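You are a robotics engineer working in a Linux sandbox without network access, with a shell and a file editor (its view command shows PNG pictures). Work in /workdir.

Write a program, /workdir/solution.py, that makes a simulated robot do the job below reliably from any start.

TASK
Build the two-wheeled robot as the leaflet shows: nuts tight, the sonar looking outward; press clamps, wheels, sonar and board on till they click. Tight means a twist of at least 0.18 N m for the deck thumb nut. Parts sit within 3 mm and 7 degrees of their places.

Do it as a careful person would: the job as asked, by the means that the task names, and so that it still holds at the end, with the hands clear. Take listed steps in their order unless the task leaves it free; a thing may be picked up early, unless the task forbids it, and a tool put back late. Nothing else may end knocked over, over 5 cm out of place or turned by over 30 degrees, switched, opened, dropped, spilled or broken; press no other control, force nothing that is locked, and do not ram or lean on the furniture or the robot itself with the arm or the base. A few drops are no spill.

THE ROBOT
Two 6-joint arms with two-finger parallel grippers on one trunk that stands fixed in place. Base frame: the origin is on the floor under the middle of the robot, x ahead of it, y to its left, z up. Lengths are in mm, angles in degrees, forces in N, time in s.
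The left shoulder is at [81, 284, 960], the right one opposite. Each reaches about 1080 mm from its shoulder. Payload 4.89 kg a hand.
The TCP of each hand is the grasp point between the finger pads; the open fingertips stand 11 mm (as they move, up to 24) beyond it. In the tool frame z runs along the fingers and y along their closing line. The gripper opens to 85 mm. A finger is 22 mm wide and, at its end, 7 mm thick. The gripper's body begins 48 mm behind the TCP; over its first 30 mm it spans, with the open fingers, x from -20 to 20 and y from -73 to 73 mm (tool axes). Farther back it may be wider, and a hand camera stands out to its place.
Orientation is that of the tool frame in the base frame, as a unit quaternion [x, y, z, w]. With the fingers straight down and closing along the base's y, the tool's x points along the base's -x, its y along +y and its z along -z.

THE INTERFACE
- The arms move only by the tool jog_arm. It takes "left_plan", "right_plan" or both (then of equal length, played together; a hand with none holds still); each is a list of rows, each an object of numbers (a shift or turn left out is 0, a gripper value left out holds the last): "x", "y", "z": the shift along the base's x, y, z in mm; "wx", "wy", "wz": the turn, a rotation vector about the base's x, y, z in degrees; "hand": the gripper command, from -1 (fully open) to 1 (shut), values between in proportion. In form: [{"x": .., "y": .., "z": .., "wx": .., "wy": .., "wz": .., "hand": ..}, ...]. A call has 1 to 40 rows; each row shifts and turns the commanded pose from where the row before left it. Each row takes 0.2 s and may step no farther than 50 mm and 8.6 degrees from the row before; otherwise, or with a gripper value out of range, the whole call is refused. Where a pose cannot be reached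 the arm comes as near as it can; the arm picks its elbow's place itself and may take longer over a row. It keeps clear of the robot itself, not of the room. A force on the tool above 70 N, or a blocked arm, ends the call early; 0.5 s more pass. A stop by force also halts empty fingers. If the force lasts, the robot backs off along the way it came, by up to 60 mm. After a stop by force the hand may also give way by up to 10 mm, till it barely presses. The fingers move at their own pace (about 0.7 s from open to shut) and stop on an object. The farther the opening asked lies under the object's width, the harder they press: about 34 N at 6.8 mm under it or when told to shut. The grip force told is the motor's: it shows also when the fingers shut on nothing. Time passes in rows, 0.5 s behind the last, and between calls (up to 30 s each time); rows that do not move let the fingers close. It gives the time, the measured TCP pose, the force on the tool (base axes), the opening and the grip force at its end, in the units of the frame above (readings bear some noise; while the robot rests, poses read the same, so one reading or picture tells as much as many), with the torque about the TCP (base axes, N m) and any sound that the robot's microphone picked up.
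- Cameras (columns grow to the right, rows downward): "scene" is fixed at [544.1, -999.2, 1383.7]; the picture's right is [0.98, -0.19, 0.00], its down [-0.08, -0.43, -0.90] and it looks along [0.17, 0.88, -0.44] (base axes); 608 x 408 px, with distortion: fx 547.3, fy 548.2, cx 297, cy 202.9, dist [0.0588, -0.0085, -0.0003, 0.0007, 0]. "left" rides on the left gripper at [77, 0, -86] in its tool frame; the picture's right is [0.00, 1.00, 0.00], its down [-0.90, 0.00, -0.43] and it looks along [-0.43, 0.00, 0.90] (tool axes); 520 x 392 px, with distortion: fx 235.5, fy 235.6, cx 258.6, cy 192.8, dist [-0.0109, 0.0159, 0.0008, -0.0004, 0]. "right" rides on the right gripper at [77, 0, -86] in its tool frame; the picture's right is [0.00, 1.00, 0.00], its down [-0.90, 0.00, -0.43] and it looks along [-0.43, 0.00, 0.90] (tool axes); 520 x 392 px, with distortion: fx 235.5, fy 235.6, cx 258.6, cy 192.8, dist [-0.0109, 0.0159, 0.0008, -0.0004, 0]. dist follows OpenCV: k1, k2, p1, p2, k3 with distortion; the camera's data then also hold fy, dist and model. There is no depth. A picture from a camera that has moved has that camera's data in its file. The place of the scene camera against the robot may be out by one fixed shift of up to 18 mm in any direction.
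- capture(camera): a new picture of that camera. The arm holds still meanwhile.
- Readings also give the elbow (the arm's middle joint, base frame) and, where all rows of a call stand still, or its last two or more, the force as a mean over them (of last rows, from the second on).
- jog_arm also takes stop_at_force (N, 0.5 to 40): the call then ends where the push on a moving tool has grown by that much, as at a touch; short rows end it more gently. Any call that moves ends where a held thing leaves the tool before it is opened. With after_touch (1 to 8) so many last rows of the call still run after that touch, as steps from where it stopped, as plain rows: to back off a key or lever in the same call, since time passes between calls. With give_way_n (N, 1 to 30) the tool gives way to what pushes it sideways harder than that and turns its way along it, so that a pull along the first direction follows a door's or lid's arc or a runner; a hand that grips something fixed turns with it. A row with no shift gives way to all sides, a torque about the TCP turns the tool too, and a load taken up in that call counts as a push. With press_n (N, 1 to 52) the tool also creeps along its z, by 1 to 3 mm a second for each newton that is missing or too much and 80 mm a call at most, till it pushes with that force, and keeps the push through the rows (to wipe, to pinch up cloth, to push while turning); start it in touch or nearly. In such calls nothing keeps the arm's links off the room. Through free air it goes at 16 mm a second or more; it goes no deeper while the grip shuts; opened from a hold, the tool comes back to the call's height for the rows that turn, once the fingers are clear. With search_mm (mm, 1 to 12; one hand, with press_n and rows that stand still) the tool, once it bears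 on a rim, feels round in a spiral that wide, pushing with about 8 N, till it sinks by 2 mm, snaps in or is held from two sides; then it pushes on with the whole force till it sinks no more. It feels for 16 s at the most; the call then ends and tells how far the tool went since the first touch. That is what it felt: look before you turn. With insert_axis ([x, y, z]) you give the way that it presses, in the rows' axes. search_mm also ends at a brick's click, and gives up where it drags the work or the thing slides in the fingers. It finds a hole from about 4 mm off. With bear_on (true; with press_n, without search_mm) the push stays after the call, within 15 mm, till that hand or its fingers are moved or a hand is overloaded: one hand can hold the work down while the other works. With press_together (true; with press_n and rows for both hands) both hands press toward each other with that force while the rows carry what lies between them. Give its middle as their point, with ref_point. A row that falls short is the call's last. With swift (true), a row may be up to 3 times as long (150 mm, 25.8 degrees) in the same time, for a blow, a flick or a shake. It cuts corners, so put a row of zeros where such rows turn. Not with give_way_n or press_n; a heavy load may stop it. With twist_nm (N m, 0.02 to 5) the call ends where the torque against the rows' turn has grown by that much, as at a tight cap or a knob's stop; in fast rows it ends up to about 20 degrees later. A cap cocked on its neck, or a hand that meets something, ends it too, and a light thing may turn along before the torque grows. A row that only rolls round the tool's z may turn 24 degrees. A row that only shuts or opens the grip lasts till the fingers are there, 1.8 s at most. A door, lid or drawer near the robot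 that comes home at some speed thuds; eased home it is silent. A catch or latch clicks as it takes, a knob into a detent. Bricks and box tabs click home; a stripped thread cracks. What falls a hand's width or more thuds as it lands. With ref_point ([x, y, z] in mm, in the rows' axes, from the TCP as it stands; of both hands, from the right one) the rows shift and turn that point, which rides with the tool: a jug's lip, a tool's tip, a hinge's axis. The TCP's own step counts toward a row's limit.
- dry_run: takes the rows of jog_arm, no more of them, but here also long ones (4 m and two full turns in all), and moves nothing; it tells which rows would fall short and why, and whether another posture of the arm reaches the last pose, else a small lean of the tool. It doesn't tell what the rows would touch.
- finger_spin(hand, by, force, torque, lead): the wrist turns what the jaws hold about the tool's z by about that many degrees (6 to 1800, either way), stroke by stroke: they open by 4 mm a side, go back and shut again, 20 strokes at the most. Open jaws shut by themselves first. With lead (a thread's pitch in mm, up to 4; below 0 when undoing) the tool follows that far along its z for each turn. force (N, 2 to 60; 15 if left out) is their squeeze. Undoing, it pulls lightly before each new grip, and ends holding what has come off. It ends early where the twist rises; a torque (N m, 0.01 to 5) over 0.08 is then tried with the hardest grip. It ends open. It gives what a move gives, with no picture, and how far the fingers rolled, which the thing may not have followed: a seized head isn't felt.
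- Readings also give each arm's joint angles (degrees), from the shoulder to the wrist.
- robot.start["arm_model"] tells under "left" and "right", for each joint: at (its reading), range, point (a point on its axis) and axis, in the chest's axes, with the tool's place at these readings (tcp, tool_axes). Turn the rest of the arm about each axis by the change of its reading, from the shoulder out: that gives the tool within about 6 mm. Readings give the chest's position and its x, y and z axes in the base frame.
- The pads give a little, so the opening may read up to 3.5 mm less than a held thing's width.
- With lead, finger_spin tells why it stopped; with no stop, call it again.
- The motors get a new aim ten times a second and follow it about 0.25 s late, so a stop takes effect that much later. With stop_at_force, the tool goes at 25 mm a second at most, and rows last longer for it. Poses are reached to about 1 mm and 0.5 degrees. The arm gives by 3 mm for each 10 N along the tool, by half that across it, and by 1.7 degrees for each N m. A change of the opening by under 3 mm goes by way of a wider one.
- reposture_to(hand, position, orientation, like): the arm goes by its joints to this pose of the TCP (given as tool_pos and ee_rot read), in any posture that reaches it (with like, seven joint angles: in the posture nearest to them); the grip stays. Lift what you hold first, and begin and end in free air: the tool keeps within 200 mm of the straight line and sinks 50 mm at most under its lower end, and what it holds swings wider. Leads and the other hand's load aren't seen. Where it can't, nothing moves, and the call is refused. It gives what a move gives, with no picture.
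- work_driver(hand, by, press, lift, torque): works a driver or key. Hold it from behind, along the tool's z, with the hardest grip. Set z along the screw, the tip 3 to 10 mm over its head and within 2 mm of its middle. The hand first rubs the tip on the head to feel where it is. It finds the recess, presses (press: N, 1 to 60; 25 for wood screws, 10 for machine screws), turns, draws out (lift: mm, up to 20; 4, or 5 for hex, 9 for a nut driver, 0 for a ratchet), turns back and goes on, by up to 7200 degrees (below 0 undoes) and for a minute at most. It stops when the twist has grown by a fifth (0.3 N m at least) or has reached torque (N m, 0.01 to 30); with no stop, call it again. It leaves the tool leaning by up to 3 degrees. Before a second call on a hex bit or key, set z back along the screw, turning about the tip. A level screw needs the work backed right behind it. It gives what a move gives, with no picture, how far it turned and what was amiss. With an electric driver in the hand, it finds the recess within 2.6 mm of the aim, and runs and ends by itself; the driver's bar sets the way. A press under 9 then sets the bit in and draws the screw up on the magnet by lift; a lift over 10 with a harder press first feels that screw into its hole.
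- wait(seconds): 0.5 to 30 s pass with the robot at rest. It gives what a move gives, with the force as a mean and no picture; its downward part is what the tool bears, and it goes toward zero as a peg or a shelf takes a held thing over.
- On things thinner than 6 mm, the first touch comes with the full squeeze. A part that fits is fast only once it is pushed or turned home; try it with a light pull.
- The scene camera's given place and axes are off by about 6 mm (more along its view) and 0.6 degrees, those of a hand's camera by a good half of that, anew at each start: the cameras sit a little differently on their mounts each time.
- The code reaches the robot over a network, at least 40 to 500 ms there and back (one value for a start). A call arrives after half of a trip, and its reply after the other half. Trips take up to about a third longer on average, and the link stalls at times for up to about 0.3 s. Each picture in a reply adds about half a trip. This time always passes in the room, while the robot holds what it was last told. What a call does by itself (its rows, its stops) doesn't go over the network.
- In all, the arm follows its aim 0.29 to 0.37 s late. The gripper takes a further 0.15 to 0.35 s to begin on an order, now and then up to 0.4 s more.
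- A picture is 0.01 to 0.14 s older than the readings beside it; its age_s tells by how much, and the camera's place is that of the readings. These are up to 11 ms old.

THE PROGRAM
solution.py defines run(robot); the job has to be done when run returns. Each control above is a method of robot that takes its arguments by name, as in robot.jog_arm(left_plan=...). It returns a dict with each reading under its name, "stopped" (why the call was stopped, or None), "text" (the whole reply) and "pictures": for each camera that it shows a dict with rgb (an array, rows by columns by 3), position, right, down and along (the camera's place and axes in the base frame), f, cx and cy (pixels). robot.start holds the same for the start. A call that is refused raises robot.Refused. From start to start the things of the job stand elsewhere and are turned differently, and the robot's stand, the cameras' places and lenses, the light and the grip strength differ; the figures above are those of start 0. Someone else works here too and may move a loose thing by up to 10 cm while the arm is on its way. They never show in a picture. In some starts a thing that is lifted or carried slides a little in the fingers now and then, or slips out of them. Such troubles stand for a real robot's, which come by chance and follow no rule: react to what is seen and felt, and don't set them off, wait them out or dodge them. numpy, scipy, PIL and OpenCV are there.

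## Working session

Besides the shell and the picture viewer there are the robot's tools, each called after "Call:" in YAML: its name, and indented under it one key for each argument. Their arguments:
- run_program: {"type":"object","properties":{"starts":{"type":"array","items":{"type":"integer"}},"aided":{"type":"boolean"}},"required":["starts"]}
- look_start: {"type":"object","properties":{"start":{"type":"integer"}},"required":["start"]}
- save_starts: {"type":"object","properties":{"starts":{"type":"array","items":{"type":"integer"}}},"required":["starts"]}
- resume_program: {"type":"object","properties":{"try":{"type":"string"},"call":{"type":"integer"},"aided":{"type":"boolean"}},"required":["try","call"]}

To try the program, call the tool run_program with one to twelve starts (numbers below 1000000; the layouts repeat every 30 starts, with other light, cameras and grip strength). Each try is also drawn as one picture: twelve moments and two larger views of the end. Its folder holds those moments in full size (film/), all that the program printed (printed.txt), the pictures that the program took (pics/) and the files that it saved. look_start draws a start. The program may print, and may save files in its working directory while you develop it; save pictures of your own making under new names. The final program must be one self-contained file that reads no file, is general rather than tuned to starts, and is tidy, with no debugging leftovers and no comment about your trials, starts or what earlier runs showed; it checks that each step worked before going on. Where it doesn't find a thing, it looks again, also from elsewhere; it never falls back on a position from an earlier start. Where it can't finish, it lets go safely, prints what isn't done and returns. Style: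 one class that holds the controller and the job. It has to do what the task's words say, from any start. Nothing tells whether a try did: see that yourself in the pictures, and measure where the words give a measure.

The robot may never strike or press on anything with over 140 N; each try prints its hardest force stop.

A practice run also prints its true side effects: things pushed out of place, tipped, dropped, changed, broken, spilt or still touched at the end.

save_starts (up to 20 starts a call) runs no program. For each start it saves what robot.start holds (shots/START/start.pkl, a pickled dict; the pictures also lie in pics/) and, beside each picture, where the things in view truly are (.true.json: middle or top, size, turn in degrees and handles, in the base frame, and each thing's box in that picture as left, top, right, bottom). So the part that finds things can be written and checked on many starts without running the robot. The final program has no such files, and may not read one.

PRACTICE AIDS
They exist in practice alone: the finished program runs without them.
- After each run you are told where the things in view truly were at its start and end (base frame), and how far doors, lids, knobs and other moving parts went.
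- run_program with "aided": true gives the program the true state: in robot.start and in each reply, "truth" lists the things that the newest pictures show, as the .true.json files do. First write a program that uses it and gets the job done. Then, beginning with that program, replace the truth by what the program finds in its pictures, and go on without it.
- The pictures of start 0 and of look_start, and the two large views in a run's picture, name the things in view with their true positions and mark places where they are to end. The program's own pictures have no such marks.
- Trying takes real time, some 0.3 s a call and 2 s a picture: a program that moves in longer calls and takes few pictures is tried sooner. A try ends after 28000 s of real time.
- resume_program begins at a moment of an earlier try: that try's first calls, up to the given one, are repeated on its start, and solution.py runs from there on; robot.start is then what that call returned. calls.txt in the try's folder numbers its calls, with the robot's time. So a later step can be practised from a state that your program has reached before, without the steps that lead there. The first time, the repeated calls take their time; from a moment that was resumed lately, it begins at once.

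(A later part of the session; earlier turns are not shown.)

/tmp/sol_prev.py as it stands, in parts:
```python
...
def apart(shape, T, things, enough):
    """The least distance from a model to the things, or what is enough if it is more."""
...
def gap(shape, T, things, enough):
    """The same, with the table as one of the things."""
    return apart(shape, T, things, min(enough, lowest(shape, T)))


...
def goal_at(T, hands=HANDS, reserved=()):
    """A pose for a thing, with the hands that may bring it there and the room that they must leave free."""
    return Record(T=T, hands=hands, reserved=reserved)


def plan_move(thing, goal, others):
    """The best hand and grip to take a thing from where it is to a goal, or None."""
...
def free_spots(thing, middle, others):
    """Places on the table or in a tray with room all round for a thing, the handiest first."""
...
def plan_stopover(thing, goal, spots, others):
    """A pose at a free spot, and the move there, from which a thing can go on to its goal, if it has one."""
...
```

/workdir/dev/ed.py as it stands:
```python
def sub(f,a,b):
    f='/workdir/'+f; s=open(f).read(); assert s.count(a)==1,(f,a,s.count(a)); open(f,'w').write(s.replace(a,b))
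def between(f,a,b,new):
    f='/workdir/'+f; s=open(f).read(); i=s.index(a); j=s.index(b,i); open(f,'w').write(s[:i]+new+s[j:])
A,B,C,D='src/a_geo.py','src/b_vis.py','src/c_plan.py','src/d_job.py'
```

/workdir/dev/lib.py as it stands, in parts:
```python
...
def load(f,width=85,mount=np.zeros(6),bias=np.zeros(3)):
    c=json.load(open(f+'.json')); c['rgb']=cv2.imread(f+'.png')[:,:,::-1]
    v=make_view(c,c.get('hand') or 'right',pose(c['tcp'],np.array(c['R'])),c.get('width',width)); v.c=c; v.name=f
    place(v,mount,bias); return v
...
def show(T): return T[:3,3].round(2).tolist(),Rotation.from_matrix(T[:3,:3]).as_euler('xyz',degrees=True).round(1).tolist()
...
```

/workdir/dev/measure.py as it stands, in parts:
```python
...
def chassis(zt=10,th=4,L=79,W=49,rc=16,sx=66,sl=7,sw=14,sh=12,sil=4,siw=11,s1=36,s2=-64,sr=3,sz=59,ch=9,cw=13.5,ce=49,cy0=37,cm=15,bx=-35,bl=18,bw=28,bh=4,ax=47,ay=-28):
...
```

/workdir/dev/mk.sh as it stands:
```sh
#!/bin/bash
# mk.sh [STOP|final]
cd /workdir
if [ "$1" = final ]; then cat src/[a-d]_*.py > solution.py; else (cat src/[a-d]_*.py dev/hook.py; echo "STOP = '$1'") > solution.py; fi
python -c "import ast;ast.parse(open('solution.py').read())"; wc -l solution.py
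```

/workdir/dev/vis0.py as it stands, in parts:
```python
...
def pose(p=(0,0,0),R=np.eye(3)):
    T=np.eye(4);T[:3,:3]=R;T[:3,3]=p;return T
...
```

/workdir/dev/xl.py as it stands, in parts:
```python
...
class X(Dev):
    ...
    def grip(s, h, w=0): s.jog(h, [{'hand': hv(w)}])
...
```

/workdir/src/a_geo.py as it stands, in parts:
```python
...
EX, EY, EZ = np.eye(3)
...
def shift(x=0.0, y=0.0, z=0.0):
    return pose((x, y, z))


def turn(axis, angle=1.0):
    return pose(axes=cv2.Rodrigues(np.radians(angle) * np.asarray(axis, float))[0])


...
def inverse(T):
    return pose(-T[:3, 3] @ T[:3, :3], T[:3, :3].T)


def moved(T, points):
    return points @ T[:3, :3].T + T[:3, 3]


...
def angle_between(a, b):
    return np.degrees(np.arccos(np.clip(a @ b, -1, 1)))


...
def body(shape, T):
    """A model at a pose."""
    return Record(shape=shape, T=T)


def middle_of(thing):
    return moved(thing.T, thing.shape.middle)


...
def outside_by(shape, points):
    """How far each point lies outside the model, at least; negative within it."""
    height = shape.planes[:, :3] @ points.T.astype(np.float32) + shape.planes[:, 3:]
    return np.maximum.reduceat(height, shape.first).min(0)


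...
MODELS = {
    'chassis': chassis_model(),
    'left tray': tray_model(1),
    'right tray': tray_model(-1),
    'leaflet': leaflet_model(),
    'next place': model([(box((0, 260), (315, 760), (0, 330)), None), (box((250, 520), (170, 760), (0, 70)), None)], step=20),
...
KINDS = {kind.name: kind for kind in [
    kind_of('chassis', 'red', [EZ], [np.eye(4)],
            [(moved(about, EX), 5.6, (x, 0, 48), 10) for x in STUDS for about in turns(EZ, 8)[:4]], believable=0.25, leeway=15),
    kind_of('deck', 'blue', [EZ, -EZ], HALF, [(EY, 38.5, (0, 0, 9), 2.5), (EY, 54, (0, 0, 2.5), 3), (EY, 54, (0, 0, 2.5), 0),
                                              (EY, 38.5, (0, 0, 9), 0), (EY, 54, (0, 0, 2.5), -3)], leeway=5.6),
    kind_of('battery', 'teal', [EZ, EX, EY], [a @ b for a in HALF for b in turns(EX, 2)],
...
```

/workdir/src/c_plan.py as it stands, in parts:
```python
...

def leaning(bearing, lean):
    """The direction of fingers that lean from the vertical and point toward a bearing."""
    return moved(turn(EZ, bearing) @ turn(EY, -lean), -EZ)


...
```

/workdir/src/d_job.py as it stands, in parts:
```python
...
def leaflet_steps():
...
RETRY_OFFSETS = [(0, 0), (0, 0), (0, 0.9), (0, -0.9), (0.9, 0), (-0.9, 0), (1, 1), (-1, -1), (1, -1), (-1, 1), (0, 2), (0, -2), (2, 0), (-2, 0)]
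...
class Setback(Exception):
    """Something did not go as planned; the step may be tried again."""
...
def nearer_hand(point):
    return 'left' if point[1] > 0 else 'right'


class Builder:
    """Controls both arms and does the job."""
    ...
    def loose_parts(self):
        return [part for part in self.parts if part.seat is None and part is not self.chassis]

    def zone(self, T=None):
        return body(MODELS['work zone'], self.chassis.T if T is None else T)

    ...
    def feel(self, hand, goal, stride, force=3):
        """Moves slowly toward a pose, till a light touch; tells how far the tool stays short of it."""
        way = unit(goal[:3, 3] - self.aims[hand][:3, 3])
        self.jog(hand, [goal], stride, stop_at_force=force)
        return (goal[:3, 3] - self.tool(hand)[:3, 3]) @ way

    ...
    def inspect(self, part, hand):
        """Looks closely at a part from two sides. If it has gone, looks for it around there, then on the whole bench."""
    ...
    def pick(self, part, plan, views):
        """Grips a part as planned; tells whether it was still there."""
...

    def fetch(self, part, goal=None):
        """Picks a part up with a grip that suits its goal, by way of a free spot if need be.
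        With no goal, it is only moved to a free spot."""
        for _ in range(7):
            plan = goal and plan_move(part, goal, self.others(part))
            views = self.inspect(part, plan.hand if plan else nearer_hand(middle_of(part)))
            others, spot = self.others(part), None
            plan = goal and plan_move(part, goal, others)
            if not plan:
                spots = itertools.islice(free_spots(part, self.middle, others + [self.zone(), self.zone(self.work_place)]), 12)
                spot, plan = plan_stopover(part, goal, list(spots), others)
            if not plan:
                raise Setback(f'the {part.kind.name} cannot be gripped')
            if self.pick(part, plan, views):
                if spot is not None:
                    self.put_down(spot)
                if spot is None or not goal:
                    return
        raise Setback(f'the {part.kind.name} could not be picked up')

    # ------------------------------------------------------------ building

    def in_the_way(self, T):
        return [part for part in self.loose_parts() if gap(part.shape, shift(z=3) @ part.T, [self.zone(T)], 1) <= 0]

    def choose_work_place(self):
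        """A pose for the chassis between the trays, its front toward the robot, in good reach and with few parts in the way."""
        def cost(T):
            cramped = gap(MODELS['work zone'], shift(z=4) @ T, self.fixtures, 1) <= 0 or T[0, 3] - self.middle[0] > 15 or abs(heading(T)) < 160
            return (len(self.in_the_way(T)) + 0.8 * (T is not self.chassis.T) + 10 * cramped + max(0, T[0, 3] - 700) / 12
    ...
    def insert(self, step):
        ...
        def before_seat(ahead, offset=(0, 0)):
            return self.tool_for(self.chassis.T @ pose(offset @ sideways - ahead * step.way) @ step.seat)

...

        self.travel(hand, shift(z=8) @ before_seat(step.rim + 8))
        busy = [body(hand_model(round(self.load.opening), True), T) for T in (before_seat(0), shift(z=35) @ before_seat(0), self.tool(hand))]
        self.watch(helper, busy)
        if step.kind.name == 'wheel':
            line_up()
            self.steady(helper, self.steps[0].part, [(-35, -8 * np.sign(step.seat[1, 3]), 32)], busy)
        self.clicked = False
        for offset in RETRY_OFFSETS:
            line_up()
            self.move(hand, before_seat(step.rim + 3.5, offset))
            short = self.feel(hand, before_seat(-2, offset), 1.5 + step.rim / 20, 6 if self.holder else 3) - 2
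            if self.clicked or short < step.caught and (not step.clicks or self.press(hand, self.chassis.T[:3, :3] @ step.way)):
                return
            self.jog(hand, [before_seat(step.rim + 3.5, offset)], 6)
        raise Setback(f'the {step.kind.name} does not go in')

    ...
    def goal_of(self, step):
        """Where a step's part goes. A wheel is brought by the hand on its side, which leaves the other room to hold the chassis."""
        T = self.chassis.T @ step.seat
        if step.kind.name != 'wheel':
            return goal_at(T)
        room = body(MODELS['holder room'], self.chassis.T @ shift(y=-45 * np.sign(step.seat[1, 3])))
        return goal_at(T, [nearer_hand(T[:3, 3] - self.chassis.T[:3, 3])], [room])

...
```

View /tmp/a.png

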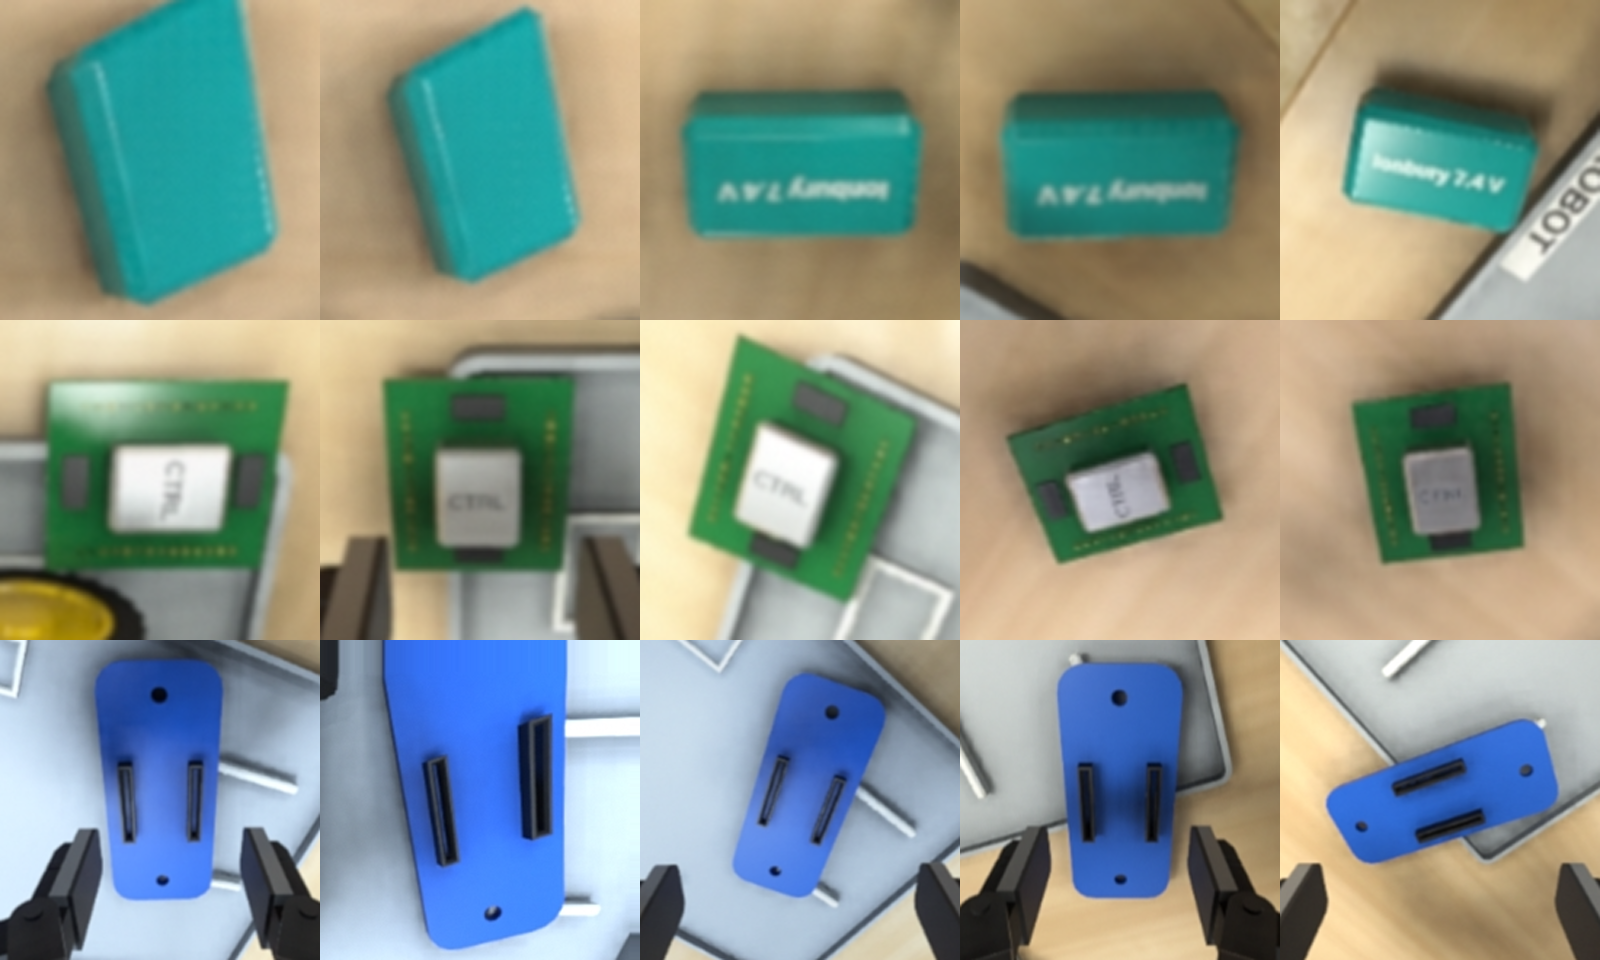

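```bash
cd /workdir && cat > /tmp/p.py <<'EOF'
exec(open('/workdir/dev/ed.py').read())
between(D,"    def fetch(self, part, goal=None):","            if self.pick(part, plan, views):",'''    def fetch(self, part, goal=None, reserved=()):
        """Picks a part up with a grip that suits its goal, by way of a free spot if need be.
        With no goal, it is only moved to a free spot outside the reserved room."""
        for _ in range(7):
            plan = goal and plan_move(part, goal, self.others(part))
            views = self.inspect(part, plan.hand if plan else nearer_hand(middle_of(part)))
            others, spot = self.others(part), None
            plan = goal and plan_move(part, goal, others)
            if not plan and can_be_gripped(part, others) and part is not self.chassis:
                spots = free_spots(part, self.middle, [*others, *reserved, self.zone(), self.zone(self.work_place)])
                spot, plan = plan_stopover(part, goal, list(itertools.islice(spots, 12)), others)
            if not plan and not reserved and self.make_room(part):
                continue
            if not plan:
                raise Setback(f'the {part.kind.name} cannot be gripped')
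''')
sub(D,"""    # ------------------------------------------------------------ building
""",'''    def make_room(self, part):
        """Moves away a loose neighbour that may keep the fingers from a part; tells whether there was one."""
        near = [other for other in self.loose_parts() if other is not part and apart(part.shape, part.T, [other], 45) < 45
                and can_be_gripped(other, self.others(other))]
        if near:
            neighbour = min(near, key=lambda other: (not can_be_gripped(part, self.others(part, other)), apart(part.shape, part.T, [other], 45)))
            self.fetch(neighbour, reserved=[self.zone(shift(*middle_of(part)[:2]))])
        return bool(near)

    # ------------------------------------------------------------ building
''')
sub(C,"def leaning(bearing, lean):",'''def can_be_gripped(thing, others):
    return plan_move(thing, goal_at(thing.T), others) is not None


def leaning(bearing, lean):''')
EOF
python /tmp/p.py; cat > dev/state.py <<'EOF'
# rebuild the Builder's knowledge at a logged view, for offline planning
exec(open('/workdir/dev/lib.py').read()); exec(open('/workdir/src/d_job.py').read())
def state(run,n):
    L=pickle.load(open(glob.glob('/workdir/runs/*'+run+'*')[-1]+'/log.pkl','rb'))['views']; m=min(L,key=lambda m:abs(m['n']-n))
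    b=Builder.__new__(Builder); b.fixtures=[]; b.parts=[]; b.steps=leaflet_steps(); b.load=None; b.attempt=0
    for k,T,seated in m['things']:
        if k in KINDS: b.parts.append(Record(kind=KINDS[k],shape=MODELS[k],T=T,seat=np.eye(4) if seated else None))
        else: b.fixtures.append(body(MODELS[k],T))
    b.chassis=b.parts[0]; b.work_place=b.chassis.T; b.middle=(b.fixtures[0].T[:3,3]+b.fixtures[1].T[:3,3])/2
    return b
def desc(plan):
    lean=lambda T: angle_between(T[:3,2],-EZ)
    return plan and (plan.hand,'w%.0f g%.1f cost%.1f lean %.0f>%.0f'%(plan.grip.width,plan.grip.cost,plan.cost,lean(plan.pick.T),lean(plan.put.T)))
def route(b,part,goal,depth=3,verbose=True):
    out=[]; T0=part.T
    for _ in range(depth):
        others=b.others(part); plan=plan_move(part,goal,others)
        if plan: out.append(('goal',desc(plan))); break
        if not can_be_gripped(part,others): out.append('blocked'); break
        spots=free_spots(part,b.middle,[*others,b.zone()]); spot,plan=plan_stopover(part,goal,list(itertools.islice(spots,12)),others)
        if not plan: out.append('no stopover'); break
        out.append((show(spot),desc(plan))); part.T=spot
    part.T=T0; return out
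EOF
cat > /tmp/t7.py <<'EOF'
exec(open('/workdir/dev/state.py').read())
b=state('030_start1047',175); p=[p for p in b.parts if p.kind.name=='battery'][0]; t=time.time()
print(route(b,p,b.goal_of(b.steps[0])),time.time()-t)
b.fetch=lambda n,reserved: print('move',n.kind.name,show(n.T)); b.make_room(p); print(time.time()-t)
b=state('030_start1048',455); p=[p for p in b.loose_parts() if p.kind.name=='pillar'][0]; t=time.time(); print(show(p.T),show(inverse(b.fixtures[1].T)@p.T))
print(route(b,p,b.goal_of(b.steps[9])),time.time()-t)
for T in (shift(640,60)@KINDS['pillar'].rests[1],shift(640,60)@turn(EZ,90)@KINDS['pillar'].rests[1]):
    p.T=shift(100,-40)@T; t=time.time(); print(route(b,p,b.goal_of(b.steps[9])),time.time()-t)
EOF
OMP_NUM_THREADS=1 python /tmp/t7.py
```

```text
['blocked'] 6.3853302001953125
move clamp ([742.5, 139.89, 18.4], [-0.1, -0.6, -75.9])
8.324091911315918
([713.97, -172.41, 8.87], [63.6, -90.0, -40.3]) ([51.2, 124.96, 8.87], [50.2, -90.0, -38.8])
[(([751.43, -143.29, 8.0], [-135.0, -90.0, 0.0]), ('right', 'w32 g3.6 cost6.1 lean 10>10')), ('goal', ('right', 'w16 g1.8 cost7.6 lean 40>50'))] 39.868913650512695
[(([751.43, -23.29, 8.0], [90.0, -90.0, 0.0]), ('right', 'w32 g3.6 cost6.6 lean 30>0')), ('goal', ('right', 'w16 g1.8 cost7.8 lean 40>50'))] 43.453288078308105
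[('goal', ('right', 'w16 g1.8 cost7.8 lean 40>50'))] 0.5305218696594238/tmp/t7.py:6: UserWarning: Gimbal lock detected. Setting third angle to zero since it is not possible to uniquely determine all angles.
  print(route(b,p,b.goal_of(b.steps[9])),time.time()-t)
/tmp/t7.py:8: UserWarning: Gimbal lock detected. Setting third angle to zero since it is not possible to uniquely determine all angles.
  p.T=shift(100,-40)@T; t=time.time(); print(route(b,p,b.goal_of(b.steps[9])),time.time()-t)
```

```bash
cd /workdir && cat > /tmp/p.py <<'EOF'
exec(open('/workdir/dev/ed.py').read())
sub(D,"for offset in RETRY_OFFSETS:","for tries, offset in enumerate(RETRY_OFFSETS):")
sub(D,"""            short = self.feel(hand, before_seat(-2, offset), 1.5 + step.rim / 20, 6 if self.holder else 3) - 2
""","""            force = (6 if self.holder else 3) + min(tries / 2, 3)
            short = self.feel(hand, before_seat(-2, offset), 1.5 + step.rim / 20, force) - 2
""")
EOF
python /tmp/p.py; dev/mk.sh; OMP_NUM_THREADS=1 python dev/evalset.py 1020 1035 1037 | cut -c1-260
cat > dev/mc.py <<'EOF'
exec(open('/workdir/dev/state.py').read())
import warnings; warnings.simplefilter('ignore')
rng=np.random.default_rng(int(sys.argv[1])); names=sys.argv[2:] or ['nut','pillar','wheel','battery','motor','clamp','sonar','board','deck']
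b=state('030_start1062',170); b.parts=[b.chassis]; mid=b.middle
for rep in range(3):
  for name in names:
    K=KINDS[name]; i=[j for j,s in enumerate(b.steps) if s.kind is K][rng.integers(K.count)]
    built=[Record(kind=s.kind,shape=s.kind.shape,T=b.chassis.T@s.seat,seat=s.seat) for s in b.steps[:i]]
    for r,rest in enumerate(K.rests):
        b.parts=[b.chassis]+built
        while True:
            p=mid+(rng.uniform(-160,60),rng.uniform(-300,300),0); T=pose(p)@turn(EZ,rng.uniform(0,360))@shift(*-moved(rest,K.shape.middle)[:2])@rest
            if any(outside_by(o.shape,moved(inverse(o.T),p[None]+EZ))[0]<0 for o in b.fixtures[:2]): T=shift(z=4)@T
            g=gap(K.shape,shift(z=.3)@T,b.others(),30)
            if g>0.1: break
        part=Record(kind=K,shape=K.shape,T=T,seat=None); b.parts.append(part); t=time.process_time(); R=route(b,part,b.goal_of(b.steps[i]))
        print(name,r,(p-mid).round()[:2],'chassis gap %.0f'%apart(K.shape,T,[b.chassis]+built,99),[x if isinstance(x,str) else x[1][1] for x in R],'%.0fs'%(time.process_time()-t),flush=True)
EOF
(OMP_NUM_THREADS=1 nice -n 19 python dev/mc.py 0 > /tmp/mc0.txt 2>&1 &)
```

```text
1564 solution.py
1020 24s deck 0.75 s2.5; batt 0.73; boar 0.74; sona 0.79; whee 0.80 s2.2; whee 0.78 s2.4; moto 0.70; moto 0.67; clam 0.73; clam 0.72; nut 0.81; nut 0.66; pill 0.66; pill 0.62 MISSED []
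1035 44s deck 0.72 s2.5; batt 0.68; boar 0.67; sona 0.56; whee 0.72 s2.4; whee 0.68 s2.4; moto 0.68; moto 0.63; clam 0.67; clam 0.71; nut 0.73; nut 0.65; pill 0.68; pill 0.73 MISSED []
1037 75s deck 0.80 s2.4; batt 0.74; boar 0.66; sona 0.78; whee 0.72 s2.4; whee 0.76 s2.2; moto 0.63; moto 0.57; clam 0.70; clam 0.55; nut 0.68; nut 0.80; pill 0.68; pill 0.51 MISSED []
```

Call:
run_program:
  starts: [1044,1045,1046,1077,1078,1079,1050,1051]
  aided: true

```text
start 1044: the program ran to its end; ended at 2256 s after 690 calls; force stops 0; side effects: none; picture: runs/033_start1044/film.png
truly, at the start (base frame, mm): robot chassis middle [822.0, 71.0, 770.0], turned 89.0 degrees; drive motor middle [725.0, 198.0, 754.0], turned -92.0 degrees; deck pillar middle [698.0, 28.0, 756.0], turned -30.0 degrees; drive motor middle [725.0, -158.0, 754.0], turned -91.0 degrees; deck pillar middle [630.0, 20.0, 756.0], turned 116.0 degrees; battery pack middle [881.0, -33.0, 750.0], turned -161.0 degrees; top deck middle [900.0, 338.0, 757.0], turned -175.0 degrees; motor clamp middle [766.0, 156.0, 758.0], turned -46.0 degrees; motor clamp middle [776.0, -16.0, 754.0], turned 175.0 degrees; drive wheel middle [725.0, 315.0, 770.0], turned 70.0 degrees; drive wheel middle [725.0, -275.0, 770.0], turned 70.0 degrees; deck thumb nut middle [752.0, 274.0, 751.0], turned -118.0 degrees; deck thumb nut middle [898.0, -170.0, 751.0], turned 157.0 degrees; control board middle [854.0, -100.0, 753.0], turned -88.0 degrees; sonar head middle [676.0, 88.0, 747.0], turned -145.0 degrees; first robot tray middle [790.0, 245.0, 747.0], turned -90.0 degrees
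truly, at the end (base frame, mm): robot chassis middle [688.0, 17.0, 770.0], turned -93.0 degrees; drive motor middle [689.0, 48.0, 766.0], turned 86.0 degrees; deck pillar middle [752.0, 13.0, 768.0], turned -64.0 degrees; drive motor middle [686.0, -15.0, 766.0], turned 48.0 degrees; deck pillar middle [652.0, 18.0, 768.0], turned 77.0 degrees; battery pack middle [722.0, 16.0, 762.0], turned -93.0 degrees; top deck middle [702.0, 15.0, 790.0], turned -93.0 degrees; motor clamp middle [689.0, 42.0, 767.0], turned 87.0 degrees; drive wheel middle [690.0, 74.0, 766.0], turned 176.0 degrees; drive wheel middle [686.0, -41.0, 766.0], turned 176.0 degrees; deck thumb nut middle [652.0, 18.0, 796.0], turned -141.0 degrees; deck thumb nut middle [752.0, 14.0, 796.0], turned 165.0 degrees; control board middle [702.0, 15.0, 800.0], turned -93.0 degrees; sonar head middle [616.0, 20.0, 771.0], turned -92.0 degrees; first robot tray middle [790.0, 245.0, 747.0], turned -90.0 degrees; second robot tray middle [790.0, -205.0, 747.0], turned -90.0 degrees
Setback: the nut is not tight.

start 1045: the program ran to its end; ended at 1656 s after 722 calls; force stops 0; side effects: none; picture: runs/033_start1045/film.png
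truly, at the start (base frame, mm): robot chassis middle [834.0, -58.0, 770.0], turned -72.0 degrees; drive motor middle [725.0, 148.0, 754.0], turned -91.0 degrees; deck pillar middle [696.0, 19.0, 756.0], turned -72.0 degrees; drive motor middle [728.0, -215.0, 754.0], turned -87.0 degrees; deck pillar middle [625.0, -213.0, 756.0], turned -177.0 degrees; battery pack middle [650.0, -6.0, 750.0], turned 104.0 degrees; top deck middle [920.0, 293.0, 756.0], turned 116.0 degrees; motor clamp middle [655.0, 328.0, 754.0], turned 61.0 degrees; motor clamp middle [629.0, -277.0, 754.0], turned 152.0 degrees; drive wheel middle [725.0, 265.0, 770.0], turned 70.0 degrees; drive wheel middle [730.0, -332.0, 770.0], turned 70.0 degrees; deck thumb nut middle [771.0, 120.0, 751.0], turned 29.0 degrees; deck thumb nut middle [830.0, -293.0, 751.0], turned -83.0 degrees; control board middle [694.0, -105.0, 749.0], turned 89.0 degrees; sonar head middle [662.0, -382.0, 749.0], turned -47.0 degrees; second robot tray middle [794.0, -261.0, 747.0], turned -89.0 degrees
truly, at the end (base frame, mm): robot chassis middle [685.0, -37.0, 770.0], turned -90.0 degrees; drive motor middle [684.0, -4.0, 766.0], turned 90.0 degrees; deck pillar middle [649.0, -36.0, 768.0], turned -45.0 degrees; drive motor middle [684.0, -69.0, 766.0], turned 92.0 degrees; deck pillar middle [749.0, -36.0, 768.0], turned 163.0 degrees; battery pack middle [720.0, -36.0, 762.0], turned 90.0 degrees; top deck middle [698.0, -36.0, 790.0], turned 90.0 degrees; motor clamp middle [685.0, -11.0, 767.0], turned -91.0 degrees; drive wheel middle [684.0, 22.0, 766.0], turned 171.0 degrees; drive wheel middle [684.0, -95.0, 766.0], turned 7.0 degrees; deck thumb nut middle [649.0, -37.0, 796.0], turned -56.0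 degrees; deck thumb nut middle [749.0, -36.0, 796.0], turned -64.0 degrees; control board middle [698.0, -36.0, 800.0], turned 91.0 degrees; sonar head middle [613.0, -37.0, 770.0], turned -88.0 degrees; second robot tray middle [794.0, -261.0, 747.0], turned -89.0 degrees

start 1046: the program ran to its end; ended at 1612 s after 572 calls; force stops 0; side effects: none; picture: runs/033_start1046/film.png
truly, at the start (base frame, mm): robot chassis middle [762.0, -51.0, 770.0], turned -84.0 degrees; drive motor middle [684.0, 193.0, 754.0], turned -90.0 degrees; deck pillar middle [651.0, 165.0, 760.0], turned 141.0 degrees; drive motor middle [675.0, -209.0, 754.0], turned -87.0 degrees; deck pillar middle [623.0, 2.0, 756.0], turned -152.0 degrees; battery pack middle [819.0, 163.0, 754.0], turned 1.0 degrees; top deck middle [803.0, 232.0, 757.0], turned -82.0 degrees; motor clamp middle [786.0, 44.0, 754.0], turned 127.0 degrees; motor clamp middle [878.0, -265.0, 754.0], turned 0.0 degrees; drive wheel middle [683.0, 309.0, 770.0], turned 69.0 degrees; drive wheel middle [675.0, -325.0, 770.0], turned 69.0 degrees; deck thumb nut middle [684.0, 67.0, 747.0], turned -84.0 degrees; deck thumb nut middle [600.0, -270.0, 747.0], turned -109.0 degrees; control board middle [626.0, -63.0, 749.0], turned -124.0 degrees; sonar head middle [662.0, -386.0, 747.0], turned 80.0 degrees; first robot tray middle [748.0, 240.0, 747.0], turned -89.0 degrees
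truly, at the end (base frame, mm): robot chassis middle [635.0, -3.0, 770.0], turned -91.0 degrees; drive motor middle [636.0, 29.0, 766.0], turned 88.0 degrees; deck pillar middle [699.0, -4.0, 768.0], turned 137.0 degrees; drive motor middle [634.0, -35.0, 766.0], turned 89.0 degrees; battery pack middle [670.0, -4.0, 762.0], turned 89.0 degrees; top deck middle [649.0, -3.0, 790.0], turned -91.0 degrees; motor clamp middle [636.0, 23.0, 767.0], turned 89.0 degrees; motor clamp middle [635.0, -29.0, 767.0], turned 88.0 degrees; drive wheel middle [637.0, 55.0, 766.0], turned 132.0 degrees; drive wheel middle [634.0, -61.0, 766.0], turned 136.0 degrees; deck thumb nut middle [699.0, -5.0, 796.0], turned -87.0 degrees; deck thumb nut middle [599.0, -2.0, 796.0], turned -92.0 degrees; control board middle [649.0, -3.0, 800.0], turned -92.0 degrees; sonar head middle [563.0, -2.0, 771.0], turned -91.0 degrees; second robot tray middle [740.0, -255.0, 747.0], turned -90.0 degrees; first robot tray middle [749.0, 240.0, 747.0], turned -89.0 degrees

start 1077: the program ran to its end; ended at 1505 s after 582 calls; force stops 0; side effects: none; picture: runs/033_start1077/film.png
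truly, at the start (base frame, mm): robot chassis middle [823.0, -8.0, 770.0], turned 8.0 degrees; drive motor middle [687.0, 163.0, 754.0], turned -91.0 degrees; deck pillar middle [664.0, 67.0, 756.0], turned 53.0 degrees; drive motor middle [675.0, -208.0, 754.0], turned -88.0 degrees; deck pillar middle [633.0, -229.0, 760.0], turned -42.0 degrees; battery pack middle [754.0, 249.0, 754.0], turned -164.0 degrees; top deck middle [680.0, 389.0, 746.0], turned 9.0 degrees; motor clamp middle [742.0, 140.0, 758.0], turned 14.0 degrees; motor clamp middle [780.0, -357.0, 756.0], turned 2.0 degrees; drive wheel middle [684.0, 280.0, 770.0], turned 72.0 degrees; drive wheel middle [675.0, -325.0, 770.0], turned 69.0 degrees; deck thumb nut middle [595.0, 261.0, 747.0], turned -106.0 degrees; deck thumb nut middle [671.0, -17.0, 747.0], turned -67.0 degrees; control board middle [860.0, -254.0, 753.0], turned -8.0 degrees; sonar head middle [712.0, -471.0, 747.0], turned -69.0 degrees; second robot tray middle [740.0, -255.0, 747.0], turned -90.0 degrees
truly, at the end (base frame, mm): robot chassis middle [639.0, -25.0, 770.0], turned -92.0 degrees; deck pillar middle [603.0, -24.0, 768.0], turned 78.0 degrees; deck pillar middle [703.0, -28.0, 768.0], turned -39.0 degrees; battery pack middle [674.0, -27.0, 762.0], turned -92.0 degrees; top deck middle [653.0, -26.0, 790.0], turned -92.0 degrees; motor clamp middle [640.0, 1.0, 767.0], turned -91.0 degrees; motor clamp middle [638.0, -51.0, 767.0], turned 88.0 degrees; drive wheel middle [641.0, 33.0, 766.0], turned 20.0 degrees; drive wheel middle [637.0, -83.0, 766.0], turned 37.0 degrees; deck thumb nut middle [703.0, -27.0, 796.0], turned -149.0 degrees; deck thumb nut middle [603.0, -24.0, 796.0], turned -108.0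 degrees; control board middle [653.0, -26.0, 800.0], turned -91.0 degrees; sonar head middle [567.0, -23.0, 771.0], turned -91.0 degrees; second robot tray middle [740.0, -255.0, 747.0], turned -90.0 degrees; first robot tray middle [751.0, 211.0, 747.0], turned -89.0 degrees

start 1078: the program ran to its end; ended at 1817 s after 699 calls; force stops 0; side effects: none; picture: runs/033_start1078/film.png
truly, at the start (base frame, mm): robot chassis middle [741.0, -40.0, 770.0], turned -90.0 degrees; drive motor middle [630.0, 91.0, 754.0], turned -94.0 degrees; deck pillar middle [557.0, -144.0, 756.0], turned 7.0 degrees; drive motor middle [617.0, -273.0, 754.0], turned -75.0 degrees; deck pillar middle [647.0, -147.0, 756.0], turned 5.0 degrees; battery pack middle [535.0, 216.0, 750.0], turned -105.0 degrees; top deck middle [772.0, 204.0, 758.0], turned -178.0 degrees; motor clamp middle [567.0, 138.0, 756.0], turned 118.0 degrees; motor clamp middle [764.0, -151.0, 754.0], turned 127.0 degrees; drive wheel middle [629.0, 208.0, 770.0], turned 71.0 degrees; drive wheel middle [641.0, -387.0, 770.0], turned 81.0 degrees; deck thumb nut middle [586.0, 83.0, 751.0], turned 130.0 degrees; deck thumb nut middle [912.0, -354.0, 747.0], turned 82.0 degrees; control board middle [629.0, -505.0, 749.0], turned -129.0 degrees; sonar head middle [557.0, -405.0, 747.0], turned -11.0 degrees; second robot tray middle [690.0, -305.0, 747.0], turned -78.0 degrees
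truly, at the end (base frame, mm): robot chassis middle [608.0, -84.0, 770.0], turned -91.0 degrees; deck pillar middle [672.0, -85.0, 768.0], turned -21.0 degrees; drive motor middle [608.0, -116.0, 766.0], turned 89.0 degrees; deck pillar middle [572.0, -83.0, 768.0], turned 6.0 degrees; battery pack middle [643.0, -84.0, 762.0], turned -91.0 degrees; top deck middle [622.0, -84.0, 790.0], turned -92.0 degrees; motor clamp middle [608.0, -110.0, 767.0], turned -91.0 degrees; drive wheel middle [609.0, -26.0, 766.0], turned 167.0 degrees; drive wheel middle [607.0, -142.0, 766.0], turned 0.0 degrees; deck thumb nut middle [572.0, -83.0, 796.0], turned 68.0 degrees; deck thumb nut middle [672.0, -85.0, 796.0], turned 72.0 degrees; control board middle [622.0, -84.0, 800.0], turned -92.0 degrees; sonar head middle [536.0, -83.0, 771.0], turned -90.0 degrees; second robot tray middle [690.0, -305.0, 747.0], turned -78.0 degrees; first robot tray middle [694.0, 138.0, 747.0], turned -90.0 degrees
Setback: the motor slipped out of the fingers.
Setback: the wheel slipped out of the fingers.
Setback: the sonar slipped out of the fingers.
Setback: the board slipped out of the fingers.

start 1079: the program ran to its end; ended at 1827 s after 679 calls; force stops 0; side effects: none; picture: runs/033_start1079/film.png
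truly, at the start (base frame, mm): robot chassis middle [660.0, -32.0, 770.0], turned 146.0 degrees; drive motor middle [625.0, 148.0, 754.0], turned -91.0 degrees; deck pillar middle [584.0, 136.0, 760.0], turned 79.0 degrees; drive motor middle [631.0, -214.0, 754.0], turned -87.0 degrees; deck pillar middle [793.0, 60.0, 756.0], turned 170.0 degrees; battery pack middle [725.0, 214.0, 754.0], turned -39.0 degrees; top deck middle [742.0, 327.0, 754.0], turned 160.0 degrees; motor clamp middle [864.0, 203.0, 754.0], turned -168.0 degrees; motor clamp middle [688.0, -318.0, 758.0], turned -4.0 degrees; drive wheel middle [625.0, 265.0, 770.0], turned 70.0 degrees; drive wheel middle [630.0, -331.0, 770.0], turned 68.0 degrees; deck thumb nut middle [525.0, 159.0, 747.0], turned 115.0 degrees; deck thumb nut middle [530.0, -244.0, 747.0], turned 87.0 degrees; control board middle [662.0, -377.0, 752.0], turned -101.0 degrees; sonar head middle [878.0, -338.0, 747.0], turned 39.0 degrees; second robot tray middle [695.0, -261.0, 747.0], turned -90.0 degrees
truly, at the end (base frame, mm): robot chassis middle [614.0, -36.0, 770.0], turned -94.0 degrees; drive motor middle [616.0, -4.0, 766.0], turned 86.0 degrees; deck pillar middle [578.0, -34.0, 768.0], turned 99.0 degrees; deck pillar middle [678.0, -41.0, 768.0], turned -171.0 degrees; battery pack middle [648.0, -38.0, 762.0], turned -94.0 degrees; top deck middle [628.0, -38.0, 790.0], turned 86.0 degrees; motor clamp middle [616.0, -11.0, 767.0], turned 86.0 degrees; motor clamp middle [612.0, -62.0, 767.0], turned 87.0 degrees; drive wheel middle [617.0, 22.0, 766.0], turned 98.0 degrees; drive wheel middle [610.0, -94.0, 766.0], turned 10.0 degrees; deck thumb nut middle [578.0, -34.0, 796.0], turned 69.0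 degrees; deck thumb nut middle [678.0, -41.0, 796.0], turned 93.0 degrees; control board middle [628.0, -38.0, 800.0], turned -93.0 degrees; sonar head middle [542.0, -32.0, 771.0], turned -93.0 degrees; second robot tray middle [695.0, -261.0, 747.0], turned -90.0 degrees; first robot tray middle [690.0, 195.0, 747.0], turned -90.0 degrees
Setback: the motor slipped out of the fingers.
Setback: the sonar slipped out of the fingers.

start 1050: the program ran to its end; ended at 1656 s after 615 calls; force stops 0; side effects: none; picture: runs/033_start1050/film.png
truly, at the start (base frame, mm): robot chassis middle [830.0, 98.0, 770.0], turned -74.0 degrees; drive motor middle [725.0, 248.0, 754.0], turned -92.0 degrees; deck pillar middle [636.0, 279.0, 756.0], turned -103.0 degrees; drive motor middle [736.0, -126.0, 754.0], turned -89.0 degrees; deck pillar middle [830.0, -162.0, 760.0], turned -138.0 degrees; battery pack middle [694.0, 61.0, 750.0], turned 169.0 degrees; top deck middle [835.0, 423.0, 755.0], turned 161.0 degrees; motor clamp middle [633.0, 195.0, 754.0], turned 140.0 degrees; motor clamp middle [629.0, -164.0, 754.0], turned -113.0 degrees; drive wheel middle [725.0, 365.0, 770.0], turned 71.0 degrees; drive wheel middle [734.0, -243.0, 770.0], turned 68.0 degrees; deck thumb nut middle [695.0, 426.0, 747.0], turned -143.0 degrees; deck thumb nut middle [665.0, 5.0, 747.0], turned 107.0 degrees; control board middle [895.0, -241.0, 753.0], turned -10.0 degrees; sonar head middle [694.0, -163.0, 751.0], turned 87.0 degrees; second robot tray middle [800.0, -174.0, 747.0], turned -91.0 degrees
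truly, at the end (base frame, mm): robot chassis middle [687.0, 59.0, 770.0], turned -91.0 degrees; drive motor middle [687.0, 91.0, 766.0], turned 89.0 degrees; deck pillar middle [650.0, 59.0, 768.0], turned -113.0 degrees; drive motor middle [686.0, 26.0, 766.0], turned 89.0 degrees; deck pillar middle [751.0, 58.0, 768.0], turned -143.0 degrees; battery pack middle [721.0, 58.0, 762.0], turned -91.0 degrees; top deck middle [700.0, 58.0, 790.0], turned 89.0 degrees; motor clamp middle [687.0, 85.0, 767.0], turned 89.0 degrees; motor clamp middle [686.0, 33.0, 767.0], turned -91.0 degrees; drive wheel middle [687.0, 117.0, 766.0], turned 161.0 degrees; drive wheel middle [685.0, 0.0, 766.0], turned 170.0 degrees; deck thumb nut middle [751.0, 58.0, 796.0], turned 82.0 degrees; deck thumb nut middle [651.0, 59.0, 796.0], turned 91.0 degrees; control board middle [700.0, 58.0, 800.0], turned -91.0 degrees; sonar head middle [614.0, 60.0, 771.0], turned -90.0 degrees; first robot tray middle [790.0, 295.0, 747.0], turned -90.0 degrees

start 1051: the program ran to its end; ended at 1615 s after 637 calls; force stops 0; side effects: none; picture: runs/033_start1051/film.png
truly, at the start (base frame, mm): robot chassis middle [729.0, -119.0, 770.0], turned -90.0 degrees; drive motor middle [625.0, 98.0, 754.0], turned -96.0 degrees; deck pillar middle [774.0, 314.0, 756.0], turned 65.0 degrees; drive motor middle [625.0, -258.0, 754.0], turned -87.0 degrees; deck pillar middle [588.0, -461.0, 756.0], turned 126.0 degrees; battery pack middle [528.0, 171.0, 750.0], turned 88.0 degrees; top deck middle [563.0, -44.0, 746.0], turned 48.0 degrees; motor clamp middle [684.0, 205.0, 758.0], turned -134.0 degrees; motor clamp middle [700.0, -375.0, 758.0], turned 130.0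 degrees; drive wheel middle [625.0, 215.0, 770.0], turned 72.0 degrees; drive wheel middle [625.0, -375.0, 770.0], turned 69.0 degrees; deck thumb nut middle [594.0, 175.0, 751.0], turned 90.0 degrees; deck thumb nut middle [739.0, -437.0, 747.0], turned -155.0 degrees; control board middle [923.0, -387.0, 749.0], turned -6.0 degrees; sonar head middle [534.0, -318.0, 747.0], turned -90.0 degrees; first robot tray middle [690.0, 145.0, 747.0], turned -90.0 degrees
truly, at the end (base frame, mm): robot chassis middle [614.0, -78.0, 770.0], turned -90.0 degrees; deck pillar middle [678.0, -77.0, 768.0], turned 58.0 degrees; drive motor middle [614.0, -110.0, 766.0], turned 90.0 degrees; deck pillar middle [577.0, -77.0, 768.0], turned 140.0 degrees; battery pack middle [648.0, -77.0, 762.0], turned 90.0 degrees; top deck middle [627.0, -77.0, 790.0], turned 90.0 degrees; motor clamp middle [614.0, -104.0, 767.0], turned -90.0 degrees; drive wheel middle [613.0, -19.0, 766.0], turned 170.0 degrees; drive wheel middle [614.0, -136.0, 766.0], turned 11.0 degrees; deck thumb nut middle [578.0, -78.0, 796.0], turned 45.0 degrees; deck thumb nut middle [678.0, -78.0, 796.0], turned -45.0 degrees; control board middle [627.0, -77.0, 800.0], turned -90.0 degrees; sonar head middle [541.0, -78.0, 770.0], turned -91.0 degrees; second robot tray middle [690.0, -305.0, 747.0], turned -90.0 degrees; first robot tray middle [690.0, 145.0, 747.0], turned -90.0 degrees
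Setback: the motor slipped out of the fingers.
```

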